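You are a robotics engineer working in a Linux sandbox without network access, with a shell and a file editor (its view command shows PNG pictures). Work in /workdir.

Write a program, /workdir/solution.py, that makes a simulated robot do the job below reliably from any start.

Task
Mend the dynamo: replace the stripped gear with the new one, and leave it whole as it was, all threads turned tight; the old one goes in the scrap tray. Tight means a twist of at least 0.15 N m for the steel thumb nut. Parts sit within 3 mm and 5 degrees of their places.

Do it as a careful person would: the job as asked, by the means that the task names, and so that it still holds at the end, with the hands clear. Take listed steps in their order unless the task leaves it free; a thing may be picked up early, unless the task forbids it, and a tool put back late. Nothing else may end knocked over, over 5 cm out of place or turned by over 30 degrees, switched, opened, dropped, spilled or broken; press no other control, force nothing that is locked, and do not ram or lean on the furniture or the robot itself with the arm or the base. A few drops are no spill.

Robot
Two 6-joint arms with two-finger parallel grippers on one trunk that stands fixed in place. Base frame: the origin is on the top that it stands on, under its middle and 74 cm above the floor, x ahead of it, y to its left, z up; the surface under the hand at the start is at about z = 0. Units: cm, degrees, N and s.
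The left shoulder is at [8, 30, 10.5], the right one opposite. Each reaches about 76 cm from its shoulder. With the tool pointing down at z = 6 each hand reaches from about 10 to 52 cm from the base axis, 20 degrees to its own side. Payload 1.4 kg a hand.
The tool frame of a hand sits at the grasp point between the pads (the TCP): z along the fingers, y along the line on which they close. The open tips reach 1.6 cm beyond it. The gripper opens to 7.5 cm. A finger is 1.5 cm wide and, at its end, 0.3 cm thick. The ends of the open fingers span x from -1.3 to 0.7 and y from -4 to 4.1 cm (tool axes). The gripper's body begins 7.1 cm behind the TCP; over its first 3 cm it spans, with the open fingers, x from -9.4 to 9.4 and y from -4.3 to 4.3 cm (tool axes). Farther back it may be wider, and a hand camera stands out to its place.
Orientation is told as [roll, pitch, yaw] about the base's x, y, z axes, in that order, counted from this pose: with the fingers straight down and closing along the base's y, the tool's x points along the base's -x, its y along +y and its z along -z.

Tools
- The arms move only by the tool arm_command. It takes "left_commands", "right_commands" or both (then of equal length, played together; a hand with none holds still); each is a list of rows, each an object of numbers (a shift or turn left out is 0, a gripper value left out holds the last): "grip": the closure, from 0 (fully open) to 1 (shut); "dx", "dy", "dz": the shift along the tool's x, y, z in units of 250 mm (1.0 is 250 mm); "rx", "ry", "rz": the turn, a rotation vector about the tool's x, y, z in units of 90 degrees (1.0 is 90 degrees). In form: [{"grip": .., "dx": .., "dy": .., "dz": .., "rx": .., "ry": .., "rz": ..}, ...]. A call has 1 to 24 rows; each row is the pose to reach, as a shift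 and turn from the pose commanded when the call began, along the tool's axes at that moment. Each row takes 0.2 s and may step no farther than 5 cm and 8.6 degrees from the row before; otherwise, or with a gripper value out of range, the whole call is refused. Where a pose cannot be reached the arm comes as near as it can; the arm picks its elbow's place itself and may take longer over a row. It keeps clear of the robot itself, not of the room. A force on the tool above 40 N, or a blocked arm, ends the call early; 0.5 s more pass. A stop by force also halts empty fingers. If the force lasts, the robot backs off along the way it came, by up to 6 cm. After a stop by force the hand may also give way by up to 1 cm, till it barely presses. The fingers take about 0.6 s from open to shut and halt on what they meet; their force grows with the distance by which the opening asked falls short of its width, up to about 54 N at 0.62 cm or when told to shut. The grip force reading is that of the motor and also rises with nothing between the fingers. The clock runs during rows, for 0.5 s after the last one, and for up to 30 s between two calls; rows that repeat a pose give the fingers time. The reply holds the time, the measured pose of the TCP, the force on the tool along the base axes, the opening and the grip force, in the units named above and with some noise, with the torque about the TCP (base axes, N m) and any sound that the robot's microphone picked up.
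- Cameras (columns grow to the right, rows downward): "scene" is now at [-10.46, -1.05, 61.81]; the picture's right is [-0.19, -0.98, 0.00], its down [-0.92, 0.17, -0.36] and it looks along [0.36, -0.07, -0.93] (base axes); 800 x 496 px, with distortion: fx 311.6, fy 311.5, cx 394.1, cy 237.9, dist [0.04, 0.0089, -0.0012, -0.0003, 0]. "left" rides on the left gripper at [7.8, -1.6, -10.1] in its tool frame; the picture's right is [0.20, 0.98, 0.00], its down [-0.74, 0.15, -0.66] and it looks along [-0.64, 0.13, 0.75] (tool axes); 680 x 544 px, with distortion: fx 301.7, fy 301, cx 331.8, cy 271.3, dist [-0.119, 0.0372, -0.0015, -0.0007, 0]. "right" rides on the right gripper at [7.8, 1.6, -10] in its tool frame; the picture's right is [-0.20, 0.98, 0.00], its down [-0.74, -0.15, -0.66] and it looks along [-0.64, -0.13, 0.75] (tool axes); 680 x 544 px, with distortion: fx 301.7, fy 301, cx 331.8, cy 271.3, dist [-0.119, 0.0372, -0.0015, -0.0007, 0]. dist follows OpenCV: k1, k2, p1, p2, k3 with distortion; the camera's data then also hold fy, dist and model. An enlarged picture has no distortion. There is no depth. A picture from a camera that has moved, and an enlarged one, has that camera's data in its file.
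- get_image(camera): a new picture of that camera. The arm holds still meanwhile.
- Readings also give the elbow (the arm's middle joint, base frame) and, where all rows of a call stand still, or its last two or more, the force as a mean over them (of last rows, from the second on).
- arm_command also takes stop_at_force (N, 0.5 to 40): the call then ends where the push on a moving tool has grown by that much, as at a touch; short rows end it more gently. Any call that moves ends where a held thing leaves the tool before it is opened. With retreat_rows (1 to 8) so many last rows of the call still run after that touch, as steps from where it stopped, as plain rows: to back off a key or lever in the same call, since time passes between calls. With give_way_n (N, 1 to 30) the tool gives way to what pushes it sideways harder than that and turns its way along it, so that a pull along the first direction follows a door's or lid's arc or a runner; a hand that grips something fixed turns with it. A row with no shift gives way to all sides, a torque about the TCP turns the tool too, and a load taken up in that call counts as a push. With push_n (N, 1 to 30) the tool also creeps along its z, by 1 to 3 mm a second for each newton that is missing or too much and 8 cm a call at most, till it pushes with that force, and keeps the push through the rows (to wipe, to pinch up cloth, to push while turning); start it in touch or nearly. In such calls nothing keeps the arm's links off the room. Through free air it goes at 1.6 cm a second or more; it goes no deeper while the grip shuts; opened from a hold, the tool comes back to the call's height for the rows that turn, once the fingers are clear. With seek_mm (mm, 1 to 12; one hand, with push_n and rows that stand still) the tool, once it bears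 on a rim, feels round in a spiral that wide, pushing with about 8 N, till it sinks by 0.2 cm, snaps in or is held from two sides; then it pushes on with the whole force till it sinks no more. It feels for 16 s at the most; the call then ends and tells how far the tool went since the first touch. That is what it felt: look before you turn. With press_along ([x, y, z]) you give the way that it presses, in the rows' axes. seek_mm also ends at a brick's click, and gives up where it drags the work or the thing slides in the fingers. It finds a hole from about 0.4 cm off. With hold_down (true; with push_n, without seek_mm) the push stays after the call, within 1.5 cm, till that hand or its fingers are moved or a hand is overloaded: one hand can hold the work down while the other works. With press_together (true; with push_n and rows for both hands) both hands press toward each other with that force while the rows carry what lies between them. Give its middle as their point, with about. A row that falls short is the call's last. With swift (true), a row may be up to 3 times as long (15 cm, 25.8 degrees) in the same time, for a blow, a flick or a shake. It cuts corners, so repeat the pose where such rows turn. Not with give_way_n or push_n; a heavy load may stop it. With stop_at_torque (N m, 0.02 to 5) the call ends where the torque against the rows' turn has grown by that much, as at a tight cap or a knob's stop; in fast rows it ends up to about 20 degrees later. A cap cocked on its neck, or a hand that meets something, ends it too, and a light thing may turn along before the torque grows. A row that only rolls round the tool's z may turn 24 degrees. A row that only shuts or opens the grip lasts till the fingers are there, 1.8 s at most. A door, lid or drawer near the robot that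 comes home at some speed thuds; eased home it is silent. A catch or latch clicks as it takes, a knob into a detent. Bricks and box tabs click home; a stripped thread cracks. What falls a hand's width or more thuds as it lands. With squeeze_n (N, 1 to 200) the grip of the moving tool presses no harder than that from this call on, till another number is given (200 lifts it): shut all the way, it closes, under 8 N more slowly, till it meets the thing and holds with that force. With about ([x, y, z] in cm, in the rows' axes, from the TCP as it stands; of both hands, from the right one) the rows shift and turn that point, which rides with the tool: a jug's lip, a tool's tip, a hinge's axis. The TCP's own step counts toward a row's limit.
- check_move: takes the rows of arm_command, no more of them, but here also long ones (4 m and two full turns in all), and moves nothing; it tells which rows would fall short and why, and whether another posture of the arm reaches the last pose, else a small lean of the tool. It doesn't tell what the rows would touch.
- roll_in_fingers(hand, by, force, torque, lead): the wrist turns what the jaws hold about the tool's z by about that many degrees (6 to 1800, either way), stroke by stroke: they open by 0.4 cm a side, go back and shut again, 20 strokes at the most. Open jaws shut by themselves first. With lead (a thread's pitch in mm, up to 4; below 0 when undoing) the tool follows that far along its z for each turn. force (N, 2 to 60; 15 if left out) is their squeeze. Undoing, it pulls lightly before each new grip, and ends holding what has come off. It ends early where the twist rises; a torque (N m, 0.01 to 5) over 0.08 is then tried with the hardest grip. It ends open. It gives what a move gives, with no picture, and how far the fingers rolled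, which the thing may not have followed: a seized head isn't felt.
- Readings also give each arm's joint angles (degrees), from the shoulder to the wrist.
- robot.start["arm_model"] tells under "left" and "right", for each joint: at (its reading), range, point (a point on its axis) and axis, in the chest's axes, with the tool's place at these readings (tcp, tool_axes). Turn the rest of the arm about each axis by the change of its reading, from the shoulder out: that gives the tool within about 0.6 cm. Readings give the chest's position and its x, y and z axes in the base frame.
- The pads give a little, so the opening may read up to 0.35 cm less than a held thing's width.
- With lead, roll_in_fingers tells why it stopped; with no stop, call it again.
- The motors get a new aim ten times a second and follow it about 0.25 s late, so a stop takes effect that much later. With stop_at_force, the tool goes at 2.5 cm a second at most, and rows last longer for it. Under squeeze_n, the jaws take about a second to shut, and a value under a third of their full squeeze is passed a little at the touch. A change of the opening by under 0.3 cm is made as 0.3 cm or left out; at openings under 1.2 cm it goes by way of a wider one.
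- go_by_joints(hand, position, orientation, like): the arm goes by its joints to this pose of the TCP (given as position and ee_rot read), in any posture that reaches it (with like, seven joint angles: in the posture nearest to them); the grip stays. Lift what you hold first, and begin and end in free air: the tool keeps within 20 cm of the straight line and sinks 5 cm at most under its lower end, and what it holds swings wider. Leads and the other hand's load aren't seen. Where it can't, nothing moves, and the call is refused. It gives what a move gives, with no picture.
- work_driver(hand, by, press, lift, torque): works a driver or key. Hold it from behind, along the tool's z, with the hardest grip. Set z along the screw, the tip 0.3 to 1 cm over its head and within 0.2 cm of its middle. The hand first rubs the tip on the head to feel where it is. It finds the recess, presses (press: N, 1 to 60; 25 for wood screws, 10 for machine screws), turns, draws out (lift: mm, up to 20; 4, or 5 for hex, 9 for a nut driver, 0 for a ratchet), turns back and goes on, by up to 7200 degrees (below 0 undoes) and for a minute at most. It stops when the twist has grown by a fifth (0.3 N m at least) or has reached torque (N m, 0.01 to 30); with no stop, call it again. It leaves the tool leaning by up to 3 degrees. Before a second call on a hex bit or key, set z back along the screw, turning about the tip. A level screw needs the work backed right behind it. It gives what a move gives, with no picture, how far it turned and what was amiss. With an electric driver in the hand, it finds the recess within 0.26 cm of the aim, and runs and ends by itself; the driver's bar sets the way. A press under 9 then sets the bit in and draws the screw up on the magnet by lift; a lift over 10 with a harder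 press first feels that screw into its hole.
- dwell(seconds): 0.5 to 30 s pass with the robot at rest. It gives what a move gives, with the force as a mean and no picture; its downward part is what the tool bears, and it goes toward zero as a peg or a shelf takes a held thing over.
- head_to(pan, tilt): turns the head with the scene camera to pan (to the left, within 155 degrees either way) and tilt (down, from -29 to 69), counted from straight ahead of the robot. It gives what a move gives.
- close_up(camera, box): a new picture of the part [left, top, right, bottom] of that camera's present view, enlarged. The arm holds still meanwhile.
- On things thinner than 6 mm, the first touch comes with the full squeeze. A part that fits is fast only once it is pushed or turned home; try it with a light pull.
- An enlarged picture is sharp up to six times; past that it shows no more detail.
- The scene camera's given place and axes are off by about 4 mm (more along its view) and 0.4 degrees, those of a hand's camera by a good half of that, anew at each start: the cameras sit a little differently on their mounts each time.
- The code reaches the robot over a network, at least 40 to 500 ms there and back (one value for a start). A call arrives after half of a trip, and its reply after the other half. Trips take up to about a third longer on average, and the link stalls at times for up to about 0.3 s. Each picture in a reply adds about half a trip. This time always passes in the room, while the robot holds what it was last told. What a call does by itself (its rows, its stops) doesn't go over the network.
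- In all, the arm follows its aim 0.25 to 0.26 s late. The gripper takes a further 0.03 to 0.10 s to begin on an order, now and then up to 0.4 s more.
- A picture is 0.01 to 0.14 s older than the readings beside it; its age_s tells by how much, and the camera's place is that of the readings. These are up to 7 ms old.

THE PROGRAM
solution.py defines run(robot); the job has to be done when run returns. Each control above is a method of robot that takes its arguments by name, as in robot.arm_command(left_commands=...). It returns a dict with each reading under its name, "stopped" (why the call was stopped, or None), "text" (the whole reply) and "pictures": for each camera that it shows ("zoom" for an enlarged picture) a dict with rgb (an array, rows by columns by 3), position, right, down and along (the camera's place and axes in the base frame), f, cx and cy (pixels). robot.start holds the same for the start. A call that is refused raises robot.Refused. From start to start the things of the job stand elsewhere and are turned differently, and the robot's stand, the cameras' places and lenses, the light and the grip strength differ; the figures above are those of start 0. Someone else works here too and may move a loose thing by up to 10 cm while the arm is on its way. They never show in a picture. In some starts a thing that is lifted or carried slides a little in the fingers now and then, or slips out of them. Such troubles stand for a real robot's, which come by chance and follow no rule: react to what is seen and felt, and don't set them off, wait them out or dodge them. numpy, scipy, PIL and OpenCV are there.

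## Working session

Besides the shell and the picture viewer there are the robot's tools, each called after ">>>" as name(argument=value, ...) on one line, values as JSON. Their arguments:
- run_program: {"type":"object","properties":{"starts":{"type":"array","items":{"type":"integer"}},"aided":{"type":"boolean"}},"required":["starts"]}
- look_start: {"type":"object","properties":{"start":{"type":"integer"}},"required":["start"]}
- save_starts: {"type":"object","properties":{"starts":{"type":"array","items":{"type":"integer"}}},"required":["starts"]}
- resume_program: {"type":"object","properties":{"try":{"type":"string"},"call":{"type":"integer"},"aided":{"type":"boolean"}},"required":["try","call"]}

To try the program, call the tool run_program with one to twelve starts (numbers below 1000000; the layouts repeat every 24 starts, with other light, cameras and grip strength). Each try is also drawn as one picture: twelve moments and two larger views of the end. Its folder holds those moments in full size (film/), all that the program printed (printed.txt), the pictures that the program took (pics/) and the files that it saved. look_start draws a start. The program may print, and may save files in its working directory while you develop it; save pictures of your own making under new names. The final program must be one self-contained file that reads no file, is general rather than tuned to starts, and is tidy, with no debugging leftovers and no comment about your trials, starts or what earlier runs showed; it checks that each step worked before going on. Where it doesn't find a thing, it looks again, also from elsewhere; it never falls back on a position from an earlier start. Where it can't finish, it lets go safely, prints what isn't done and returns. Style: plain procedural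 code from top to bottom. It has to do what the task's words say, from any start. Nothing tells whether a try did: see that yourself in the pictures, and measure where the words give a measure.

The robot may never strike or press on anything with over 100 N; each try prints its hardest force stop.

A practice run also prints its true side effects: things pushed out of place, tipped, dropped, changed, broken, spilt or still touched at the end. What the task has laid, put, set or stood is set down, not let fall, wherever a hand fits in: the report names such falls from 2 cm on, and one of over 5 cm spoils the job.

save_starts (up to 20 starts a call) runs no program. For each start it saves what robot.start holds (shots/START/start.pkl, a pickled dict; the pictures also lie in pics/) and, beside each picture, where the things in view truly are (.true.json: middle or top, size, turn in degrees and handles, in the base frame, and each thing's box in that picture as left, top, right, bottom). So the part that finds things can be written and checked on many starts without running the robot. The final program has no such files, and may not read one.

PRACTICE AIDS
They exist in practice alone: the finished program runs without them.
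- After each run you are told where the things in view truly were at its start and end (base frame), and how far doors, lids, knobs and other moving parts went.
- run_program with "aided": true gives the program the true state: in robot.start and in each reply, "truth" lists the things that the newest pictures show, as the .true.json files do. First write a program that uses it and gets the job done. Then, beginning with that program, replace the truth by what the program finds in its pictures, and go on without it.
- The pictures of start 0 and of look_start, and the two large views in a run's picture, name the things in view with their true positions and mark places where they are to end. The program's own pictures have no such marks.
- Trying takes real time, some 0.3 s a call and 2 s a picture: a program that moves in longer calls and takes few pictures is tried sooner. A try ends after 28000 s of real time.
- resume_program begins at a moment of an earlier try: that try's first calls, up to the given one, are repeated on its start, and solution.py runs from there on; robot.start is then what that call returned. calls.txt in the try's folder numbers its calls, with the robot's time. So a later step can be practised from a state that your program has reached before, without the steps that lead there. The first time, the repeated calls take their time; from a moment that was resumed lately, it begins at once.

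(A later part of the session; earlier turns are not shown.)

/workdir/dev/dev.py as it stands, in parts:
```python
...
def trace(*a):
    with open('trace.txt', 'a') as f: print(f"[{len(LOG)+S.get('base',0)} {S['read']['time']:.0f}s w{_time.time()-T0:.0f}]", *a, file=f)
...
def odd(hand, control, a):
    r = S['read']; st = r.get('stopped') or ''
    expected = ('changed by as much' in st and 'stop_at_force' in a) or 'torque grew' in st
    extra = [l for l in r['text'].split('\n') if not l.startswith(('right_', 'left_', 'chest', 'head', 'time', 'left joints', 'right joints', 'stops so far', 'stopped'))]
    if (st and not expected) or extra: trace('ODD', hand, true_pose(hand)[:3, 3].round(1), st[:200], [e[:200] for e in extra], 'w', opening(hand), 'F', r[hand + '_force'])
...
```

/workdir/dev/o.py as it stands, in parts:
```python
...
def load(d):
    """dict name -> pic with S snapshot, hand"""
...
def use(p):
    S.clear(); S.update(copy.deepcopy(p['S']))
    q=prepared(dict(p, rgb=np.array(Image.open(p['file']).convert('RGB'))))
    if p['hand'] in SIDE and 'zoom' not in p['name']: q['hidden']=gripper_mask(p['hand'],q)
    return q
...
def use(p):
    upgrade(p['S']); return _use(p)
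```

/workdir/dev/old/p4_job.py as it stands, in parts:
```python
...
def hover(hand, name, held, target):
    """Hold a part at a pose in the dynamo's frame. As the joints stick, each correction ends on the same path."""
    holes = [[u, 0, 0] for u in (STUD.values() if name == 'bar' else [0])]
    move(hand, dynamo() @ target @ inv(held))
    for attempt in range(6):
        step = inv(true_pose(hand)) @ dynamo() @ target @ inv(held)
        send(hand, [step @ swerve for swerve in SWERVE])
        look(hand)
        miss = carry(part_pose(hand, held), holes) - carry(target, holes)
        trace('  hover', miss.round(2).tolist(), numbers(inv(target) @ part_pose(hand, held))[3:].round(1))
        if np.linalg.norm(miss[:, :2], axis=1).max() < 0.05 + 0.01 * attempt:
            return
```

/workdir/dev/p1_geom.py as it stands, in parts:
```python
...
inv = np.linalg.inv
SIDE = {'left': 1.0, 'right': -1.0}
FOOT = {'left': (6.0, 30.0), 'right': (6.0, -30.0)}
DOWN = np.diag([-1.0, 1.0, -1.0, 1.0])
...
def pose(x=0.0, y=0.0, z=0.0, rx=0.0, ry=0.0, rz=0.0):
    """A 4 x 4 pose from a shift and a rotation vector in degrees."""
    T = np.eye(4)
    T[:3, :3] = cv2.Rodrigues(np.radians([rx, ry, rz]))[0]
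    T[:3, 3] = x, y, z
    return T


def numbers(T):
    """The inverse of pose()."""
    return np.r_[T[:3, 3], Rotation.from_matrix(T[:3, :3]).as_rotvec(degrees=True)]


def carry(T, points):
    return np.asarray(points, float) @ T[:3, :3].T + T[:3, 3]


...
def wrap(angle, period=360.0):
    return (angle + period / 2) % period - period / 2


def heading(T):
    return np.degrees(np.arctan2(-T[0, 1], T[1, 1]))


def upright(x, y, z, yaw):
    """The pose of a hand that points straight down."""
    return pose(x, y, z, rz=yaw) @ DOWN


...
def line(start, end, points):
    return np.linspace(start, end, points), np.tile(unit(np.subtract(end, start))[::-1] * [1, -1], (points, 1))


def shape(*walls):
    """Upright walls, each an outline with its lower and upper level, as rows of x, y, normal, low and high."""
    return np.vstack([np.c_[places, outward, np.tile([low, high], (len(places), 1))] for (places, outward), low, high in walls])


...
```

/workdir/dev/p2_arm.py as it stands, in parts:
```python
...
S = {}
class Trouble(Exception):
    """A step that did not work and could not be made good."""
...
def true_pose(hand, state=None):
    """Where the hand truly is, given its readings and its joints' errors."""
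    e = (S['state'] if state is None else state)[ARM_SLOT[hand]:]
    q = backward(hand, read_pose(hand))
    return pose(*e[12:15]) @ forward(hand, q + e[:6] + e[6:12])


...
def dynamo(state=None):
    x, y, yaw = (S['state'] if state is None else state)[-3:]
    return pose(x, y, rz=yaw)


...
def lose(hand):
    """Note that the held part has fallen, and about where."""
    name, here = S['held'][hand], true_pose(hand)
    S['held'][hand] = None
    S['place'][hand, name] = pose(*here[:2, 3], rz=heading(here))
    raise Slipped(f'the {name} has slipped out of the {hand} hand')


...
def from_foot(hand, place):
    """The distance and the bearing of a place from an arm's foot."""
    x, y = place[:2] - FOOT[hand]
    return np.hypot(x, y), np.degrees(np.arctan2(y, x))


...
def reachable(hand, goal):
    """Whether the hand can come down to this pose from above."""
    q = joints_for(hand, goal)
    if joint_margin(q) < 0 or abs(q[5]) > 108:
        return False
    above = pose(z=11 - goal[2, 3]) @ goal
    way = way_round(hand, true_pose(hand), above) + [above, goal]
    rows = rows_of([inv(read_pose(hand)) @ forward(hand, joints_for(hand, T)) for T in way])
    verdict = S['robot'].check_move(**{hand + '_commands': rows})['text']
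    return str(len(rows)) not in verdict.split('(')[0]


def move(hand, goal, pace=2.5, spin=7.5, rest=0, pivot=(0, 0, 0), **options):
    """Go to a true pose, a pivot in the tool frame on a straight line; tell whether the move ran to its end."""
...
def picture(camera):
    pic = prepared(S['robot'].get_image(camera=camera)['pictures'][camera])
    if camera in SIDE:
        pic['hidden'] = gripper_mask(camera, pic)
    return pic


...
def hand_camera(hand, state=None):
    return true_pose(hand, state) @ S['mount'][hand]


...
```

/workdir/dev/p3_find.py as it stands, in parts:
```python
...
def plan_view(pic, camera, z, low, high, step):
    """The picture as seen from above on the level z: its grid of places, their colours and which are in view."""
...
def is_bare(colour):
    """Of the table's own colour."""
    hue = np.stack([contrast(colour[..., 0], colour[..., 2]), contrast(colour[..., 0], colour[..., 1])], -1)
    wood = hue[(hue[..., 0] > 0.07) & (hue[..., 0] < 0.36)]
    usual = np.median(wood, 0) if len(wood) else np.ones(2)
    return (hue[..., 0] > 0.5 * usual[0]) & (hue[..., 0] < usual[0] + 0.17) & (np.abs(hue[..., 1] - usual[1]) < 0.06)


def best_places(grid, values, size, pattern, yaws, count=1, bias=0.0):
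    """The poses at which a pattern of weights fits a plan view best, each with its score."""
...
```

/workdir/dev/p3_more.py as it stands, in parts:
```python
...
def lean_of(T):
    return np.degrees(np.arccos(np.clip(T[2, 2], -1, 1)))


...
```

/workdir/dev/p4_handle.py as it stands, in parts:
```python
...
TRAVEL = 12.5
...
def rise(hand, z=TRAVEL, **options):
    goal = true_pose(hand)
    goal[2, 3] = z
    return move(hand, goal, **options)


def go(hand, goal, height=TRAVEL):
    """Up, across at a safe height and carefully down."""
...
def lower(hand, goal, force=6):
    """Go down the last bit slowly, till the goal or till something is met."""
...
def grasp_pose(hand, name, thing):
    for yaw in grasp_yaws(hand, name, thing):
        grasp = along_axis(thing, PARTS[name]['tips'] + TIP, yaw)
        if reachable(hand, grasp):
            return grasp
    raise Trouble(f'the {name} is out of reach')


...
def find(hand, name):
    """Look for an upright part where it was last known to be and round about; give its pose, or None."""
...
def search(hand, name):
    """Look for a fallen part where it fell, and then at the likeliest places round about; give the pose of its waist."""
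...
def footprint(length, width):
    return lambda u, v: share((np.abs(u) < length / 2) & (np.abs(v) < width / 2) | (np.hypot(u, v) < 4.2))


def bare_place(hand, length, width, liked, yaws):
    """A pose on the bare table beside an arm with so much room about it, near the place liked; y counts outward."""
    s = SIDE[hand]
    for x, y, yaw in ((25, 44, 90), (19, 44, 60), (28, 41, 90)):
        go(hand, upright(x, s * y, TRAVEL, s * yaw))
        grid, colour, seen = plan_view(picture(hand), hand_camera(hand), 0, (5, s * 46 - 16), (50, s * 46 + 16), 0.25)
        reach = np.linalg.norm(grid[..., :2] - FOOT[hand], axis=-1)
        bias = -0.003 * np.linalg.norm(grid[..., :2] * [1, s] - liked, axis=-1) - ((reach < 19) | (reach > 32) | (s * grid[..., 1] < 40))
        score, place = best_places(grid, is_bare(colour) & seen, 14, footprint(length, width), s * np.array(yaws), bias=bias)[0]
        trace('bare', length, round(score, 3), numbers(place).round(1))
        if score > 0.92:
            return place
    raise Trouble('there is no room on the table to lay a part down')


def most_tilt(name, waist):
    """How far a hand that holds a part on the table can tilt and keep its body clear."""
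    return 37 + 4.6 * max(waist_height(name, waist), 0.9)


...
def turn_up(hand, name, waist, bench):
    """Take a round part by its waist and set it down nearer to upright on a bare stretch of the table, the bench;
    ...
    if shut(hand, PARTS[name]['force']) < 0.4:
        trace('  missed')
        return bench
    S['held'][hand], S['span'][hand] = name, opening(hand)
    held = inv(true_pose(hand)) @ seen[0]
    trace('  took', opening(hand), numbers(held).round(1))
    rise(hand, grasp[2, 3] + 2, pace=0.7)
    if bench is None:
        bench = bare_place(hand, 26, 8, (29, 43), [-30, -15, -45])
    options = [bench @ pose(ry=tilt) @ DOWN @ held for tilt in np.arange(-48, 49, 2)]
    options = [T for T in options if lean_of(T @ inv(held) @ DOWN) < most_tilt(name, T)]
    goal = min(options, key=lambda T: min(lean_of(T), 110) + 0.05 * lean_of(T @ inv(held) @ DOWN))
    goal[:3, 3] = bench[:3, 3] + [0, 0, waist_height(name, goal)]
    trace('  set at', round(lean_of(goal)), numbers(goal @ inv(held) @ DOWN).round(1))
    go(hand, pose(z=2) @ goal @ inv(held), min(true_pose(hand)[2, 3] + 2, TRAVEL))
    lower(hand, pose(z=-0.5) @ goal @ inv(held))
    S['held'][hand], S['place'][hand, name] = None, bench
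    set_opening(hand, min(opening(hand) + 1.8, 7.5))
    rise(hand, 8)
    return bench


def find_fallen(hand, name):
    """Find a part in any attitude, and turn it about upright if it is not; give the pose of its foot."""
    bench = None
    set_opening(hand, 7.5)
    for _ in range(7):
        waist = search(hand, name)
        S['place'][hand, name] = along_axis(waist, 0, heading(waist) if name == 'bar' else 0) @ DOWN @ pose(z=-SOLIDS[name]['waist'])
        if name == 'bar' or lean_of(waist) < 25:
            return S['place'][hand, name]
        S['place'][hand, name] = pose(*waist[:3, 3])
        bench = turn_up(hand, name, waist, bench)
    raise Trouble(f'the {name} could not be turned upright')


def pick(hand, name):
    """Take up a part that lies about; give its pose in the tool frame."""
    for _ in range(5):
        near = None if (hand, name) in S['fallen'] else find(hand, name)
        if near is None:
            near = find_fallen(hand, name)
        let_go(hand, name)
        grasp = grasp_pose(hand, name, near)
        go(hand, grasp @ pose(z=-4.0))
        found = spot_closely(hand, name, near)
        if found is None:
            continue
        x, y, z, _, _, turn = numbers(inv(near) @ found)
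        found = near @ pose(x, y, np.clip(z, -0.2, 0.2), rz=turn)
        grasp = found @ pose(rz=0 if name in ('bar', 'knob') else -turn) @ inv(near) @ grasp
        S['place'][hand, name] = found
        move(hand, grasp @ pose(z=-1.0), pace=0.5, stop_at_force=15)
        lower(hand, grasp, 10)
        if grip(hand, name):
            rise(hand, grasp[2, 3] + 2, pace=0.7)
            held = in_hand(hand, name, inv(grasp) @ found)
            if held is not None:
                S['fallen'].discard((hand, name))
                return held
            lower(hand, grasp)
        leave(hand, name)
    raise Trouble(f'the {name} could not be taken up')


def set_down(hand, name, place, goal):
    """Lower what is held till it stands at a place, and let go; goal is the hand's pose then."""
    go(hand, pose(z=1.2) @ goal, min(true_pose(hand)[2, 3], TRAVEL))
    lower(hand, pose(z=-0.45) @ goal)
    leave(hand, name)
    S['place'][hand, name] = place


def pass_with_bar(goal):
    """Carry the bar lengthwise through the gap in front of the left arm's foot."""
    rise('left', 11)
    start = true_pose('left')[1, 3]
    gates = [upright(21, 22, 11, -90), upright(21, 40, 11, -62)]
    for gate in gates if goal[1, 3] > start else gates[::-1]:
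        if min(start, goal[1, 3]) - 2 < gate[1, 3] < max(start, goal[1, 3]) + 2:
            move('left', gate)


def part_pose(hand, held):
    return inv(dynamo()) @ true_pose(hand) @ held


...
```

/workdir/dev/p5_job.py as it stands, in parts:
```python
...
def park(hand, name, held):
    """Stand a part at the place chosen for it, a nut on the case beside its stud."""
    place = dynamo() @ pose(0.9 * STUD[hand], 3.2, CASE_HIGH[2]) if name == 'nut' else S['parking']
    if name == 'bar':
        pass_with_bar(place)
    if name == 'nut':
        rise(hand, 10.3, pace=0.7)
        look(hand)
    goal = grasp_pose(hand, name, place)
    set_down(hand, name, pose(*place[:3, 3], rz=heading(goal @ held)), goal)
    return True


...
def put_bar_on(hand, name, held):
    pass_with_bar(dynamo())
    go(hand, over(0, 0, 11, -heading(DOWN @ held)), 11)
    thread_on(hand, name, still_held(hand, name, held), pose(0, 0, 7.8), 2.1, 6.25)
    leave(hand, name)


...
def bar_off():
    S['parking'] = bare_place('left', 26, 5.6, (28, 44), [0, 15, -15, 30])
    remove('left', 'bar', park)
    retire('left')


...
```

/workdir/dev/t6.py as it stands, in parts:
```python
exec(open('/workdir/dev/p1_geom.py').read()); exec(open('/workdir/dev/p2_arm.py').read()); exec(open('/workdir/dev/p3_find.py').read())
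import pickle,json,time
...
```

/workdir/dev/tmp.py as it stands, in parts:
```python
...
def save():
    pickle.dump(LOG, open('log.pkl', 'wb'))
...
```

```bash
cd /workdir/runs; python3 - <<'E'
import pickle
L=pickle.load(open('032_start41/log.pkl','rb'))
for i in range(219,224):
    print(i,L[i][0],L[i][2].get('text','')[:300] if L[i][0]=='check_move' else '')
L=pickle.load(open('032_start40/log.pkl','rb'))
for i in range(175,180):
    print(i,L[i][0],L[i][2].get('text','')[:300] if L[i][0]=='check_move' else '')
E
for s in 35 37; do echo "== $s"; sed -n '/INJECTED.*\(new gear\)/,$p' 032_start$s/trace.txt | grep -v 'settle\|^  File\|^    \|case ' | cut -c1-170 | head -45; done
```

```text
219 close_up 
220 check_move right hand would fall short: row 1, 2 (row 1: joint 4 at its end (1 is at the shoulder); short by 1.4 cm and 104.0 degrees; another posture of the arm reaches the last pose)
221 check_move every row is in reach
222 arm_command 
223 arm_command 
175 close_up 
176 check_move left hand would fall short: row 1, 2 (row 1: joint 4 at its end (1 is at the shoulder); short by 1.5 cm and 107.0 degrees; another posture of the arm reaches the last pose)
177 check_move every row is in reach
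178 arm_command 
179 arm_command 
== 35
[287 487s w612] INJECTED left new gear [18.5 20.1 10.5] 32 ([20.4, 23.6, 1.5], 18)
[300 502s w632] inspect new gear 0.17 [20.61 23.71  0.82] 0 ([20.4, 23.6, 1.5], 18)
[305 512s w641] closely new gear 0.31 [20.62 24.23  0.72  0.53 -0.51 -0.42]
[316 526s w658] inspect new gear 0.19 [20.54 23.98  1.05] 0 ([20.4, 23.6, 1.5], 18)
[321 536s w666] closely new gear 0.33 [20.58 24.15  0.86  2.07  0.18  0.32]
[332 550s w683] inspect new gear 0.19 [20.4  23.81  1.  ] 3 ([20.4, 23.6, 1.5], 18)
[337 560s w690] closely new gear 0.36 [20.54 24.18  0.83  4.28  0.03  1.  ]
[348 575s w708] inspect new gear 0.19 [20.33 23.83  0.75] 0 ([20.4, 23.6, 1.5], 18)
[353 585s w715] closely new gear 0.28 [20.48 24.18  0.74  1.71  0.1   0.24]
[364 599s w731] inspect new gear 0.19 [20.43 23.82  1.05] 0 ([20.4, 23.6, 1.5], 18)
[369 608s w737] closely new gear 0.32 [20.48 24.12  0.85  2.63 -0.2   0.48]
[369 608s w737] Traceback (most recent call last):
<run_path>.Trouble: the new gear could not be taken up

[369 608s w737] FAILED 6 fitting the new gear the new gear could not be taken up
== 37
[411 671s w830] INJECTED left new gear [21.8  3.  10.6] -31 ([21.4, 3.1, 6.1], 53)
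[417 675s w834] on axis new gear 0.12 [ 0.01  0.01 -0.14 -0.04  0.07  5.45]
[420 677s w837] on axis new gear 0.11 [ 0.01 -0.01 -0.04  0.05 -0.1  -0.42]
[423 680s w840] on axis new gear 0.16 [ 0.02  0.01 -0.14 -0.02  0.17  2.56]
[434 692s w854] inspect new gear 0.2 [21.71  2.7   6.08] 54 ([21.4, 3.1, 6.1], 53)
[439 700s w860]   closer [-0.12 -0.12  0.  ] [ 21.7   2.7   7.2   0.    0.  -73.7]
[441 705s w862]   lower 0.04 [0.2, 0.7, 0.8] True
[442 707s w864]   took 4.22 [  -0.     0.1    1.  -156.2   13.5  -79.5]
[446 714s w871] bare 26 0.704 [ 21.5  41.    0.    0.    0.  -15. ]
[448 716s w874] bare 26 0.798 [ 32.  40.   0.   0.   0. -15.]
[450 717s w876] bare 26 0.787 [ 36.2  40.    0.    0.    0.  -15. ]
[450 717s w876] ()
<run_path>.Trouble: there is no room on the table to lay a part down

[450 717s w876] FAILED 6 fitting the new gear there is no room on the table to lay a part down
[453 733s w888]   lower 0.97 [-0.4, -0.7, 0.0] False
[454 734s w889]   lower 0.97 [-1.1, -0.8, 1.0] False
```

```bash
cd /workdir/runs; for s in 38; do echo "== $s"; sed -n '/INJECTED.*\(bar\)/,$p' 032_start$s/trace.txt | grep -v 'settle\|^  File\|^    \|case ' | cut -c1-190 | head -130; done
```

```text
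== 38
[199 360s w503] INJECTED left bar [20.9 27.2 11.1] 0 ([20.4, 28.7, 3.0], 10)
[212 374s w524] inspect bar 0.86 [20.38 28.97  3.33] 10 ([20.4, 28.7, 3.0], 10)
[218 383s w534] closely bar 0.97 [  20.4    28.92    2.83   -8.41   -7.47 -102.75]
[220 388s w537]   lower -0.01 [-0.5, 1.1, 1.8] True
[221 389s w538]   grip bar 3.12 49.9
[224 390s w541] in hand bar 0.88 0.81 [  0.03   0.09   0.15  -0.11   0.36 179.97]
[226 396s w546] ODD left [22.7 27.6 12.9] stopped in row 20 (left hand): the arm was blocked; the commanded pose is now the measured one ['the left upper arm leant on something, up to 36 N',
[228 398s w549] ODD left [29.9 45.9 14.1]  ['the left upper arm leant on something, up to 11 N', 'hardest press of base, trunk or arm so far: 43 N'] w 3.09 F [-4.7, -1.4, -4.0]
[229 400s w550] ODD left [28.  44.1  2.8]  ['hardest press of base, trunk or arm so far: 43 N'] w 3.09 F [0.5, 0.2, 2.2]
[230 402s w552] ODD left [28. 44.  2.] stopped in row 8 (left hand): the force on the tool changed by as much as was asked; the commanded pose now lies on the row's line, as far along as the
[230 402s w552]   lower 0.92 [-3.0, -1.5, 0.7] False
[231 404s w553] ODD left [28. 44.  2.] stopped in row 3 (left hand): the force on the tool changed by as much as was asked; the commanded pose now lies on the row's line, as far along as the
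[231 404s w553]   lower 0.91 [2.3, 1.4, 1.7] False
[232 404s w555] ODD left [27.9 44.   2. ]  ['hardest press of base, trunk or arm so far: 43 N'] w 4.99 F [-1.9, -1.2, 0.9]
[233 406s w556] ODD left [27.9 44.  10.8]  ['hardest press of base, trunk or arm so far: 43 N'] w 4.99 F [0.5, -0.2, -2.3]
[234 407s w556] ODD left [27.9 44.  12.6]  ['hardest press of base, trunk or arm so far: 43 N'] w 4.99 F [-0.7, -1.2, -1.7]
[235 409s w558] ODD left [21.  30.  13.2]  ['hardest press of base, trunk or arm so far: 43 N'] w 4.99 F [2.1, 0.1, 1.3]
[235 409s w558] ===== 5 putting the stripped gear in the scrap tray
[236 410s w558] ODD right [ 20.7 -30.   13. ]  ['hardest press of base, trunk or arm so far: 43 N'] w 3.54 F [-0.1, -0.4, -1.1]
[237 413s w561] ODD right [23.7 10.4 10.9]  ['hardest press of base, trunk or arm so far: 43 N'] w 3.54 F [-3.4, -8.2, -2.6]
[239 414s w562] ODD right [23.9 10.5 10.8]  ['hardest press of base, trunk or arm so far: 43 N'] w 3.54 F [-2.1, -4.8, -1.0]
[240 415s w563] ODD right [23.4 10.  10.2]  ['hardest press of base, trunk or arm so far: 43 N'] w 3.54 F [3.7, 8.4, 1.7]
[242 418s w565] ODD right [23.   8.9  6.6]  ['hardest press of base, trunk or arm so far: 43 N'] w 3.54 F [0.8, 3.3, 1.9]
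[244 419s w568] ODD right [23.   8.8  6.4]  ['hardest press of base, trunk or arm so far: 43 N'] w 3.54 F [2.1, 3.3, 2.4]
[245 420s w571] ODD right [23.   8.8  6.4]  ['hardest press of base, trunk or arm so far: 43 N'] w 1.66 F [1.5, 5.2, 2.9]
[245 420s w571]   grip old gear 1.66 29.8
[246 423s w574] ODD right [23.   8.8  8.6]  ['hardest press of base, trunk or arm so far: 43 N'] w 1.66 F [-3.4, -10.8, -1.7]
[247 423s w575] raised 88 [ 1.56 -0.02  0.01]
[248 424s w576] ODD right [23.6 10.5 10.8]  ['hardest press of base, trunk or arm so far: 43 N'] w 1.66 F [-2.1, -8.3, -2.4]
[249 426s w579] ODD right [ 20.4 -11.7  12.4]  ['hardest press of base, trunk or arm so far: 43 N'] w 1.66 F [2.2, 3.6, 1.6]
[250 426s w581] tray 0.76 [ 19.8 -12.3]
[252 428s w582] ODD right [ 19.8 -12.4   6.9]  ['hardest press of base, trunk or arm so far: 43 N'] w 1.66 F [0.1, 1.0, 1.5]
[253 428s w583] tray 0.52 [ 19.5 -12.3]
[254 429s w585] ODD right [ 19.8 -12.2   4.1]  ['hardest press of base, trunk or arm so far: 43 N'] w 1.66 F [0.1, -0.5, 2.7]
[255 432s w590] ODD right [ 19.7 -12.4   2.7] stopped in row 12 (right hand): the force on the tool changed by as much as was asked; the commanded pose now lies on the row's line, as far alo
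[255 432s w590]   lower 0.31 [-1.1, -0.4, 0.6] False
[256 433s w591] ODD right [ 19.7 -12.4   2.7]  ['hardest press of base, trunk or arm so far: 43 N'] w 3.56 F [-0.2, -0.6, 0.5]
[257 434s w592] ODD right [ 19.6 -12.4  10.8]  ['hardest press of base, trunk or arm so far: 43 N'] w 3.56 F [0.6, -1.3, -1.3]
[258 435s w592] ODD right [ 19.8 -12.3  12.5]  ['hardest press of base, trunk or arm so far: 43 N'] w 3.56 F [-1.2, 0.0, -1.9]
[259 435s w593] spot old gear 0.92 0.62 [ 19.65 -12.59   0.3    0.     0.     0.  ] [ 19.73 -12.42   0.31   0.06  -0.05   6.48]
[260 435s w594] tray 0.69 [ 20.4 -11.7]
[261 438s w596] ODD right [ 21.  -30.1  13.1]  ['hardest press of base, trunk or arm so far: 43 N'] w 3.56 F [1.7, -0.5, 0.3]
[261 438s w596] ===== 6 fitting the new gear
[262 440s w597] ODD left [21.1 31.4 12.5]  ['hardest press of base, trunk or arm so far: 43 N'] w 4.99 F [2.0, 0.2, 0.9]
[263 440s w598] spot new gear 0.98 0.76 [20.99 31.43  0.3   0.    0.    0.15] [21.17 31.53  0.3   0.11 -0.05 -0.22]
[264 441s w599] ODD left [21.1 31.2 12.6]  ['hardest press of base, trunk or arm so far: 43 N'] w 3.51 F [0.1, 0.0, -1.5]
[266 443s w600] ODD left [21.2 31.5  6.7]  ['hardest press of base, trunk or arm so far: 43 N'] w 3.51 F [0.4, -0.7, 1.7]
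[267 443s w601] closely new gear 0.81 [21.12 31.51  0.58  1.13 -0.15 -0.2 ]
[268 445s w602] ODD left [21.1 31.5  4. ]  ['hardest press of base, trunk or arm so far: 43 N'] w 3.51 F [-0.5, -0.8, 0.9]
[269 447s w604] ODD left [21.1 31.5  2.9]  ['hardest press of base, trunk or arm so far: 43 N'] w 3.51 F [-0.2, 0.1, 0.9]
[269 447s w604]   lower 0.02 [-0.2, 0.1, 0.9] True
[270 449s w606] ODD left [21.1 31.5  2.9]  ['hardest press of base, trunk or arm so far: 43 N'] w 1.69 F [-1.6, -0.5, 4.0]
[270 449s w606]   grip new gear 1.69 29.6
[271 450s w607] ODD left [21.2 31.5  4.8]  ['hardest press of base, trunk or arm so far: 43 N'] w 1.69 F [0.6, -0.5, -2.9]
[272 450s w609] in hand new gear 1 0.6 [  0.01   0.07   0.09   0.86  -1.13 -52.06]
[273 452s w610] ODD left [21.  31.5 10.5]  ['hardest press of base, trunk or arm so far: 43 N'] w 1.69 F [0.5, -0.2, -1.4]
[274 453s w611] ODD left [21.3 27.7 10.6]  ['hardest press of base, trunk or arm so far: 43 N'] w 1.69 F [-2.2, -0.2, -0.2]
[275 455s w613] ODD left [21.1 28.  10.3]  ['hardest press of base, trunk or arm so far: 43 N'] w 1.69 F [-1.0, -2.2, 1.6]
[276 456s w614] ODD left [21.3 27.8 10.3]  ['hardest press of base, trunk or arm so far: 43 N'] w 3.59 F [-1.0, 0.4, -0.8]
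[277 457s w615] ODD left [21.3 27.9 10.3]  ['hardest press of base, trunk or arm so far: 43 N'] w 3.59 F [-0.5, 0.0, 0.1]
[278 459s w616] ODD left [21.5 27.9 10.5]  ['hardest press of base, trunk or arm so far: 43 N'] w 3.59 F [-1.9, 0.9, -2.2]
[279 459s w617] INJECTED left new gear [21.4 27.8 10.5] -49 ([30.3, 32.0, 0.9], 0)
[280 460s w618] ODD left [21.5 27.8 10.5]  ['hardest press of base, trunk or arm so far: 43 N'] w 3.59 F [-1.9, 0.7, -1.1]
[281 461s w618] ODD left [21.4 27.8 11. ]  ['hardest press of base, trunk or arm so far: 43 N'] w 3.59 F [-1.9, 0.3, -2.1]
[282 462s w619] ODD left [21.4 27.8 11. ]  ['hardest press of base, trunk or arm so far: 43 N'] w 7.49 F [-0.3, -0.6, -1.0]
[283 462s w620] ODD left [21.4 27.8 12.5]  ['hardest press of base, trunk or arm so far: 43 N'] w 7.49 F [-1.2, 1.1, -1.1]
[284 465s w621] ODD left [21.7 27.8 12.5]  ['hardest press of base, trunk or arm so far: 43 N'] w 7.49 F [0.2, 0.7, -0.7]
[287 469s w626] ODD left [21.4 27.8 12.5]  ['hardest press of base, trunk or arm so far: 43 N'] w 7.49 F [-2.6, 0.4, -2.7]
[290 473s w631] ODD left [21.6 27.8 12.5]  ['hardest press of base, trunk or arm so far: 43 N'] w 7.49 F [-2.0, -1.7, 1.3]
[292 473s w636] inspect new gear -0.08 [26.46 30.64 -0.09] 180 ([30.3, 32.0, 0.9], 0)
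[293 480s w642] ODD left [21.5 27.8 12.5]  ['hardest press of base, trunk or arm so far: 43 N'] w 7.49 F [1.5, -0.6, 1.3]
[295 483s w645] ODD left [27.9 32.4 12.4]  ['hardest press of base, trunk or arm so far: 43 N'] w 7.49 F [2.4, -1.4, 0.9]
[298 487s w650] ODD left [28.  32.2 12.5]  ['hardest press of base, trunk or arm so far: 43 N'] w 7.49 F [-1.2, -0.3, -0.7]
[301 491s w654] ODD left [28.  32.2 12.6]  ['hardest press of base, trunk or arm so far: 43 N'] w 7.49 F [-2.1, 0.1, -1.1]
[303 491s w658] inspect new gear 0.16 [30.58 32.53  0.15] 0 ([30.3, 32.0, 0.9], 0)
[304 494s w659] ODD left [28.  32.3 12.6]  ['hardest press of base, trunk or arm so far: 43 N'] w 3.59 F [-0.2, -0.2, 0.6]
[306 497s w662] ODD left [30.6 32.5 12.5]  ['hardest press of base, trunk or arm so far: 43 N'] w 3.59 F [-2.9, 0.1, -1.5]
[307 498s w663] ODD left [30.6 32.5  6.3]  ['hardest press of base, trunk or arm so far: 43 N'] w 3.59 F [1.0, -0.9, 2.0]
[308 498s w665] closely new gear 0.83 [30.4  32.58  0.26  0.66 -1.1  -4.26]
[309 501s w667] ODD left [30.4 32.7  3.4]  ['hardest press of base, trunk or arm so far: 43 N'] w 3.59 F [0.5, -1.0, 1.5]
[310 503s w668] ODD left [30.3 32.6  2.6]  ['hardest press of base, trunk or arm so far: 43 N'] w 3.59 F [0.3, 0.1, 2.3]
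[310 503s w668]   lower 0.11 [0.3, 0.1, 2.3] True
[311 505s w671] ODD left [30.3 32.6  2.6]  ['hardest press of base, trunk or arm so far: 43 N'] w 1.69 F [2.2, 0.0, 3.8]
[311 505s w671]   grip new gear 1.69 28.5
[312 506s w673] ODD left [30.3 32.6  4.3]  ['hardest press of base, trunk or arm so far: 43 N'] w 1.69 F [-3.9, -0.6, -1.3]
[313 506s w674] in hand new gear 1 0.62 [-0.01  0.07  0.1   0.45 -1.22 -9.65]
[314 507s w676] ODD left [30.3 32.7 10.5]  ['hardest press of base, trunk or arm so far: 43 N'] w 1.69 F [0.5, 0.0, -2.8]
[315 511s w681] ODD left [23.   6.8 10.7]  ['hardest press of base, trunk or arm so far: 43 N'] w 1.69 F [-2.0, 3.7, -1.7]
[317 511s w683] phase 5.8 0.057
[318 511s w684] in hand new gear 1 0.64 [-0.01  0.07  0.11  0.39 -1.17 -9.62]
[320 512s w687] ODD left [22.9  6.8 10.9]  ['hardest press of base, trunk or arm so far: 43 N'] w 1.69 F [-1.8, 3.3, -2.1]
[321 513s w688] ODD left [22.9  8.9 11.1]  ['hardest press of base, trunk or arm so far: 43 N'] w 1.69 F [-0.5, -1.5, -0.8]
[323 515s w691] ODD left [22.9  8.9  8.3]  ['hardest press of base, trunk or arm so far: 43 N'] w 1.69 F [-0.1, -0.1, 1.4]
[324 515s w692] in hand new gear 1 0.62 [-0.01  0.07  0.1   0.46 -1.24 -9.61]
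[325 517s w694] ODD left [22.9  9.   8.3]  ['hardest press of base, trunk or arm so far: 43 N'] w 1.69 F [-0.9, 1.4, 0.7]
[326 517s w696]   hover [[-0.09, 0.03, -0.02]] [0.1 0.2 0.1]
[327 519s w698] ODD left [22.9  8.9  8.4]  ['hardest press of base, trunk or arm so far: 43 N'] w 1.69 F [1.0, -1.7, 0.1]
[328 519s w699]   hover [[0.02, 0.02, 0.08]] [-0.2  0.3 -0.1]
[329 522s w704] ODD left [23.   8.9  7.1] stopped in row 12 (left hand): the force on the tool changed by as much as was asked; the commanded pose now lies on the row's line, as far along as
[329 522s w704]   lower 0.99 [-0.9, 3.1, -0.1] False
[330 523s w706] ODD left [23.   8.9  7.1] stopped in row 4 (left hand): the force on the tool changed by as much as was asked; the commanded pose now lies on the row's line, as far along as 
[330 523s w706]   lower 0.99 [-0.6, -0.1, 0.9] False
[331 523s w708] in hand new gear 1 0.62 [-0.03  0.07  0.11  0.51 -1.61 -9.57]
[332 523s w709] threaded new gear [  1.55   0.04   4.82   0.1   -0.07 -17.86] [-0.6, -0.1, 0.9]
[333 525s w713] ODD left [23.   8.9  6.8]  ['hardest press of base, trunk or arm so far: 43 N'] w 1.69 F [-2.0, 2.7, -1.0]
[334 525s w714] in hand new gear 1 0.6 [-0.03  0.07  0.11  0.51 -1.69 -9.54]
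[335 525s w716] wiggled [  1.51   0.04   4.58  -0.36  -0.17 -13.09]
[336 528s w723] ODD left [23.   8.9  6.3]  ['hardest press of base, trunk or arm so far: 43 N'] w 1.69 F [1.7, -3.5, 9.6]
[337 528s w724] in hand new gear 1 0.53 [-0.02  0.07  0.1   0.47 -1.7  -9.45]
[338 528s w726] wiggled [  1.52   0.08   4.08  -0.16  -0.26 -21.81]
[339 529s w728] ODD left [23.1  8.8  6.4]  ['hardest press of base, trunk or arm so far: 43 N'] w 3.56 F [0.4, -4.1, 9.4]
[340 530s w729] ODD left [23.2  8.8 10.7]  ['hardest press of base, trunk or arm so far: 43 N'] w 3.59 F [-1.9, 3.2, -2.1]
[341 531s w730] ODD left [23.2  8.8 11.5]  ['hardest press of base, trunk or arm so far: 43 N'] w 3.59 F [-0.3, -0.2, -1.8]
[342 532s w731] ODD left [22.9 10.3 11.6]  ['hardest press of base, trunk or arm so far: 43 N'] w 3.59 F [1.8, -3.0, 1.4]
[344 532s w733] on axis new gear 0.63 [-0.06  0.07  0.08 -0.23 -0.27 -4.47]
[344 532s w733] ===== 7 putting the cover bar back
[345 533s w733] ODD left [22.9 10.4 12.4]  ['hardest press of base, trunk or arm so far: 43 N'] w 3.59 F [-0.6, -0.6, -1.1]
[346 537s w736] ODD left [27.9 44.  12.6]  ['hardest press of base, trunk or arm so far: 43 N'] w 3.59 F [-2.6, -0.9, -1.8]
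[347 537s w738] spot bar 0.81 0.69 [  29.1    44.44    0.     -0.     -0.   -164.  ] [  28.86   44.4    -0.     -0.12   -0.02 -164.87]
[348 539s w739] ODD left [27.9 44.  12.6]  ['hardest press of base, trunk or arm so far: 43 N'] w 4.99 F [-2.0, -0.5, -1.1]
[350 540s w740] ODD left [28.8 44.4  5.5]  ['hardest press of base, trunk or arm so far: 43 N'] w 4.99 F [0.5, -0.4, 1.7]
[351 540s w741] closely bar 1.0 [  27.71   44.18    0.03   -0.56    0.26 -164.76]
[352 542s w744] ODD left [27.7 44.1  2.5]  ['hardest press of base, trunk or arm so far: 43 N'] w 4.99 F [0.2, -0.5, 1.7]
[353 544s w745] ODD left [27.7 44.2  1.7]  ['hardest press of base, trunk or arm so far: 43 N'] w 4.97 F [-0.4, -2.1, 4.7]
[353 544s w745]   lower 0.14 [-0.4, -2.1, 4.7] True
[354 546s w746] ODD left [27.6 44.3  1.7]  ['hardest press of base, trunk or arm so far: 43 N'] w 3.12 F [0.7, -0.5, 3.3]
[354 546s w746]   grip bar 3.12 49.5
[355 547s w747] ODD left [27.7 44.3  3.3]  ['hardest press of base, trunk or arm so far: 43 N'] w 3.12 F [0.1, -0.1, -2.9]
[357 547s w750] in hand bar 0.98 0.85 [   0.1     0.07   -0.11    0.      0.27 -179.93]
[358 548s w751] ODD left [27.7 44.4 11. ]  ['hardest press of base, trunk or arm so far: 43 N'] w 3.12 F [0.6, -0.5, -2.9]
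```

```bash
cd /workdir/dev; python3 - <<'E'
import json,glob
for s in (0,15):
    f=glob.glob(f'/workdir/shots/{s}/**/*scene.true.json',recursive=True)
    if not f: print(s,'none',glob.glob(f'/workdir/shots/{s}/*')); continue
    d=json.load(open(f[0])); d=d if isinstance(d,list) else d.get('things',d)
    for t in d:
        if any(k in t['name'] for k in ('tray','leaflet','shirt')): print({k:v for k,v in t.items() if k!='box'})
E
cat > t39.py <<'E'
exec(open('o.py').read())
ims=[]
for run in ('032_start37','032_start39'):
    P=load(run); n=0
    cand=[p for k,p in P.items() if k.endswith('left') and p['S']['read']['left_position'][1]>40 and p['S']['read']['left_position'][2]>11]
    for p in (cand[1],cand[-2]):
        q=use(p); g,c,seen=plan_view(q,hand_camera('left'),0,(0,10),(55,70),0.15)
        im=(c*seen[...,None]).astype(np.uint8)[::-1,::-1].copy()
        for x in range(0,55,10): cv2.line(im,(0,im.shape[0]-1-int(x/0.15)),(im.shape[1],im.shape[0]-1-int(x/0.15)),(255,255,255))
        for y in range(10,70,10): cv2.line(im,(im.shape[1]-1-int((y-10)/0.15),0),(im.shape[1]-1-int((y-10)/0.15),im.shape[0]),(255,255,255))
        ims.append(im)
Image.fromarray(np.vstack([np.hstack(ims[:2]),np.hstack(ims[2:])])).save('/tmp/a.png')
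E
python3 t39.py
```

```text
{'name': 'scrap tray inside', 'top': [21.4, -21.1, 0.4], 'size': [11.0, 10.0], 'yaw': -90.0}
{'name': 'spares tray', 'centre': [21.0, 31.0, 0.6], 'size': [11.0, 11.0, 1.2], 'yaw': -90.0, 'tilt': 0, 'foot_top_z': [0.0, 1.2]}
{'name': 'scrap tray', 'centre': [21.4, -21.1, 1.2], 'size': [12.0, 11.0, 2.4], 'yaw': -90.0, 'tilt': 0, 'foot_top_z': [0.0, 2.4]}
{'name': 'dynamo leaflet', 'centre': [39.5, 0.1, 13.3], 'size': [42.0, 19.3, 26.5], 'yaw': -91.0, 'tilt': 0, 'foot_top_z': [0.0, 26.5]}
{'name': 'orange t-shirt', 'centre': [28.9, 64.7, 3.1], 'corners': [[19.6, 59.8, 0.1], [38.7, 57.0, 1.8], [37.8, 66.8, 7.4], [21.8, 75.1, 0.2]], 'top_z': 10.1, 'own_corners': [[32.1, 65.8, 0.9], [29.5, 66.5, 0.1], [23.1, 73.3, 0.1], [31.6, 54.7, 0.2]], 'lies_open': 0.21, 'neck': [24.5, 63.0, 0.2]}
{'name': 'scrap tray inside', 'top': [21.0, -12.5, 0.4], 'size': [11.0, 10.0], 'yaw': -90.0}
{'name': 'spares tray', 'centre': [21.0, 36.0, 0.6], 'size': [11.0, 11.0, 1.2], 'yaw': -90.0, 'tilt': 0, 'foot_top_z': [0.0, 1.2]}
{'name': 'dynamo leaflet', 'centre': [40.1, 7.4, 13.3], 'size': [42.0, 19.3, 26.5], 'yaw': -95.0, 'tilt': 0, 'foot_top_z': [0.0, 26.5]}
{'name': 'scrap tray', 'centre': [21.0, -12.5, 1.2], 'size': [12.0, 11.0, 2.4], 'yaw': -90.0, 'tilt': 0, 'foot_top_z': [0.0, 2.4]}
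{'name': 'orange t-shirt', 'centre': [28.9, 69.7, 3.1], 'corners': [[19.6, 64.8, 0.1], [38.7, 62.0, 1.8], [37.8, 71.8, 7.4], [21.8, 80.1, 0.2]], 'top_z': 10.1, 'own_corners': [[32.1, 70.8, 0.9], [29.5, 71.5, 0.1], [23.1, 78.3, 0.1], [31.6, 59.7, 0.2]], 'lies_open': 0.21, 'neck': [24.5, 68.0, 0.2]}
```

View /tmp/a.png

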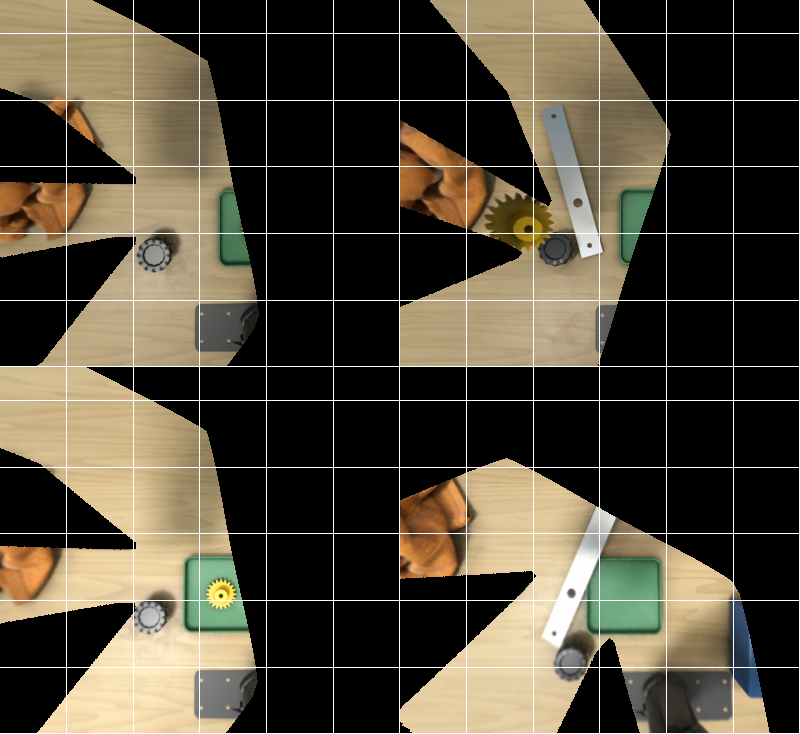

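```bash
cd /workdir/dev; mkdir -p old/v032; cp p*.py old/v032/; python3 - <<'E'
def sub(f,a,b,n=1):
    s=open(f).read(); assert s.count(a)>=1,(f,a); open(f,'w').write(s.replace(a,b))
sub('dev.py',"'stops so far', 'stopped'))","'stops so far', 'stopped', 'hardest press'))")
sub('p2_arm.py',"S['place'][hand, name] = pose(*here[:2, 3], rz=heading(here))","S['place'][hand, name] = pose(*here[:2, 3], rz=wrap(heading(here) + 70, 180) - 70)")
sub('p2_arm.py',"    above = pose(z=11 - goal[2, 3]) @ goal\n    way","    above = upright(*goal[:2, 3], 11, heading(goal))\n    way")
sub('p4_handle.py',"return 37 + 4.6 *","return 34.5 + 4.6 *")
sub('p4_handle.py',"""        bench = bare_place(hand, 26, 8, (29, 43), [-30, -15, -45])
""","""        bench = bare_place(hand, 0, 0, (26, 44), [0])
        bench = bench @ pose(rz=from_foot(hand, bench[:3, 3])[1] - 75 * SIDE[hand])
""")
sub('p4_handle.py',"lower(hand, pose(z=-0.5) @ goal @ inv(held))","lower(hand, pose(z=-0.9) @ goal @ inv(held))")
sub('p4_handle.py','''def find_fallen(hand, name):
    """Find a part in any attitude, and turn it about upright if it is not; give the pose of its foot."""''','''def find_fallen(hand, name, askew):
    """Find a part in any attitude; stand it upright if it is not, or if it is thought askew. Give the pose of its foot."""''')
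sub('p4_handle.py',"if name == 'bar' or lean_of(waist) < 25:","if name == 'bar' or lean_of(waist) < 25 and not askew:")
sub('p4_handle.py',"        bench = turn_up(hand, name, waist, bench)\n","        bench, askew = turn_up(hand, name, waist, bench), False\n")
sub('p4_handle.py',"""    for _ in range(5):
        near = None if (hand, name) in S['fallen'] else find(hand, name)
        if near is None:
            near = find_fallen(hand, name)""","""    for attempt in range(6):
        near = None if (hand, name) in S['fallen'] else find(hand, name)
        if near is None:
            near = find_fallen(hand, name, attempt % 2)""")
s=open('p4_handle.py').read()
old=s[s.index("def pass_with_bar"):s.index("def part_pose")]
new='''def back_to_front(held):
    return abs(heading(DOWN @ held)) > 90


def pass_with_bar(held, goal):
    """Carry the bar lengthwise through the gap in front of the left arm's foot."""
    rise('left', 11)
    start, turn = true_pose('left')[1, 3], 180 * back_to_front(held)
    gates = [upright(22.5, 22, 11, turn - 90), upright(24, 39, 11, turn - 65)]
    for gate in gates if goal[1, 3] > start else gates[::-1]:
        if min(start, goal[1, 3]) - 2 < gate[1, 3] < max(start, goal[1, 3]) + 2:
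            move('left', gate)


'''
open('p4_handle.py','w').write(s.replace(old,new))
sub('p5_job.py',"        pass_with_bar(place)\n","        pass_with_bar(held, place)\n")
sub('p5_job.py',"    goal = grasp_pose(hand, name, place)\n    set_down(hand, name, pose","    goal = place @ inv(held) if name == 'bar' else grasp_pose(hand, name, place)\n    set_down(hand, name, pose")
sub('p5_job.py',"    pass_with_bar(dynamo())\n","    if back_to_front(held):\n        park(hand, name, held)\n        held = pick(hand, name)\n    pass_with_bar(held, dynamo())\n")
sub('p5_job.py',"(28, 44), [0, 15, -15, 30])","(31, 44), [-45, -55, -65])")
E
cat > t40.py <<'E'
exec(open('o.py').read())
import re,os
for run in sorted(os.listdir('/workdir/runs')):
    if run[:3] not in ('027','032'): continue
    t=open(f'/workdir/runs/{run}/trace.txt').read()
    m=re.search(r'===== 4.*\n(?:.*\n)*?\[(\d+) .*bare 26',t)
    if not m: continue
    P=load(run); p=[p for p in P.values() if p['call']==int(m[1])][0]; q=use(p); hand='left'; s=1
    grid, colour, seen = plan_view(q, hand_camera(hand), 0, (5, s * 46 - 16), (50, s * 46 + 16), 0.25)
    reach = np.linalg.norm(grid[..., :2] - FOOT[hand], axis=-1)
    bias = -0.003 * np.linalg.norm(grid[..., :2] * [1, s] - (31,44), axis=-1) - ((reach < 19) | (reach > 32) | (s * grid[..., 1] < 40))
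    score, place = best_places(grid, is_bare(colour) & seen, 14, footprint(26,5.6), s * np.array([-45,-55,-65]), bias=bias)[0]
    print(run,round(score,3),numbers(place).round(1),S['place']['left','knob'][:2,3].round(1))
E
python3 t40.py; cd ../runs; for d in 02[4-7]_* 032_*; do grep -H -B1 -A0 'left the tool\|no longer\|slipp\|has left' $d/trace.txt | grep ODD | cut -c1-150; done
```

```text
032_start29 0.944 [ 29.2  46.8   0.    0.    0.  -45. ] [17.5 45.5]
032_start35 0.954 [ 29.5  46.8   0.    0.    0.  -45. ] [17.5 45.2]
032_start36 0.944 [ 29.5  47.    0.    0.    0.  -45. ] [17.5 45.2]
032_start37 0.953 [ 29.5  46.8   0.    0.    0.  -45. ] [17.5 45.2]
032_start38 0.956 [ 29.5  47.    0.    0.    0.  -45. ] [17.  45.5]
032_start39 0.956 [ 26.5  48.    0.    0.    0.  -65. ] [18.2 46. ]
026_start2/trace.txt:[277 455s w788] ODD left [27.7 44.3 11. ] stopped in row 4 (left hand): the held thing left the tool; the commanded pose is now t
027_start15/trace.txt:[215 402s w569] ODD left [21.  36.7 11.2] stopped in row 7 (left hand): the held thing left the tool; the commanded pose is now 
027_start15/trace.txt:[231 418s w585] ODD left [20.2 33.  11. ] stopped in row 3 (left hand): the held thing left the tool; the commanded pose is now 
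027_start24/trace.txt:[275 456s w620] ODD left [23.  41.2 11.1] stopped in row 9 (left hand): the held thing left the tool; the commanded pose is now 
027_start28/trace.txt:[340 524s w705] ODD left [18.2 17.1 10.6] stopped in row 1 (left hand): the held thing left the tool; the commanded pose is now 
```

```bash
cd /workdir/dev; cat >> t40.py <<'E'
    im=(colour*np.where(seen,np.where(is_bare(colour),1,0.5),0)[...,None]).astype(np.uint8)
    loc=carry(inv(place),grid); im[footprint(26,5.6)(loc[...,0],loc[...,1])>0,2]=255
    globals().setdefault('ims',[]).append(cv2.resize(im[::-1,::-1],None,fx=1.5,fy=1.5))
Image.fromarray(np.hstack(ims)).save('/tmp/a.png')
E
python3 t40.py >/dev/null
```

```text
(no output)
```

View /tmp/a.png

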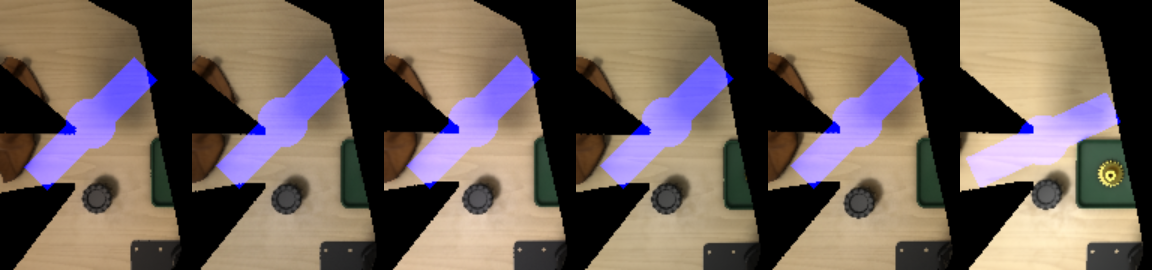

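```bash
cd /workdir/dev; python3 - <<'E'
s=open('p4_handle.py').read()
old=s[s.index("    s = SIDE[hand]\n    for x, y, yaw in ((25, 44, 90)"):s.index("    raise Trouble('there is no room")]
new='''    s, bare = SIDE[hand], False
    for x, y, yaw, enough in ((25, 44, 90, 0.98), (28, 46, -45, 0.96), (19, 44, 60, 0.94), (28, 41, 90, 0.9)):
        go(hand, upright(x, s * y, TRAVEL, s * yaw))
        grid, colour, seen = plan_view(picture(hand), hand_camera(hand), 0, (5, s * 46 - 16), (50, s * 46 + 16), 0.25)
        bare |= is_bare(colour) & seen
        reach = np.linalg.norm(grid[..., :2] - FOOT[hand], axis=-1)
        bias = -0.003 * np.linalg.norm(grid[..., :2] * [1, s] - liked, axis=-1) - ((reach < 19) | (reach > 32) | (s * grid[..., 1] < 40))
        score, place = best_places(grid, bare, 14, footprint(length, width), s * np.array(yaws), bias=bias)[0]
        trace('bare', length, round(score, 3), numbers(place).round(1))
        if score > enough:
            return place
'''
open('p4_handle.py','w').write(s.replace(old,new))
E
cat > t41.py <<'E'
exec(open('o.py').read())
P=load('032_start40'); ims=[]
for p in P.values():
    if p['call'] in (120,128,133,134): print(p['name'],p['call']); ims.append(Image.open(p['file']).convert('RGB').resize((510,408)))
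Image.fromarray(np.hstack(ims)).save('/tmp/a.png')
E
python3 t41.py
```

```text
147_left 120
156_left 128
162_zoom 134
```

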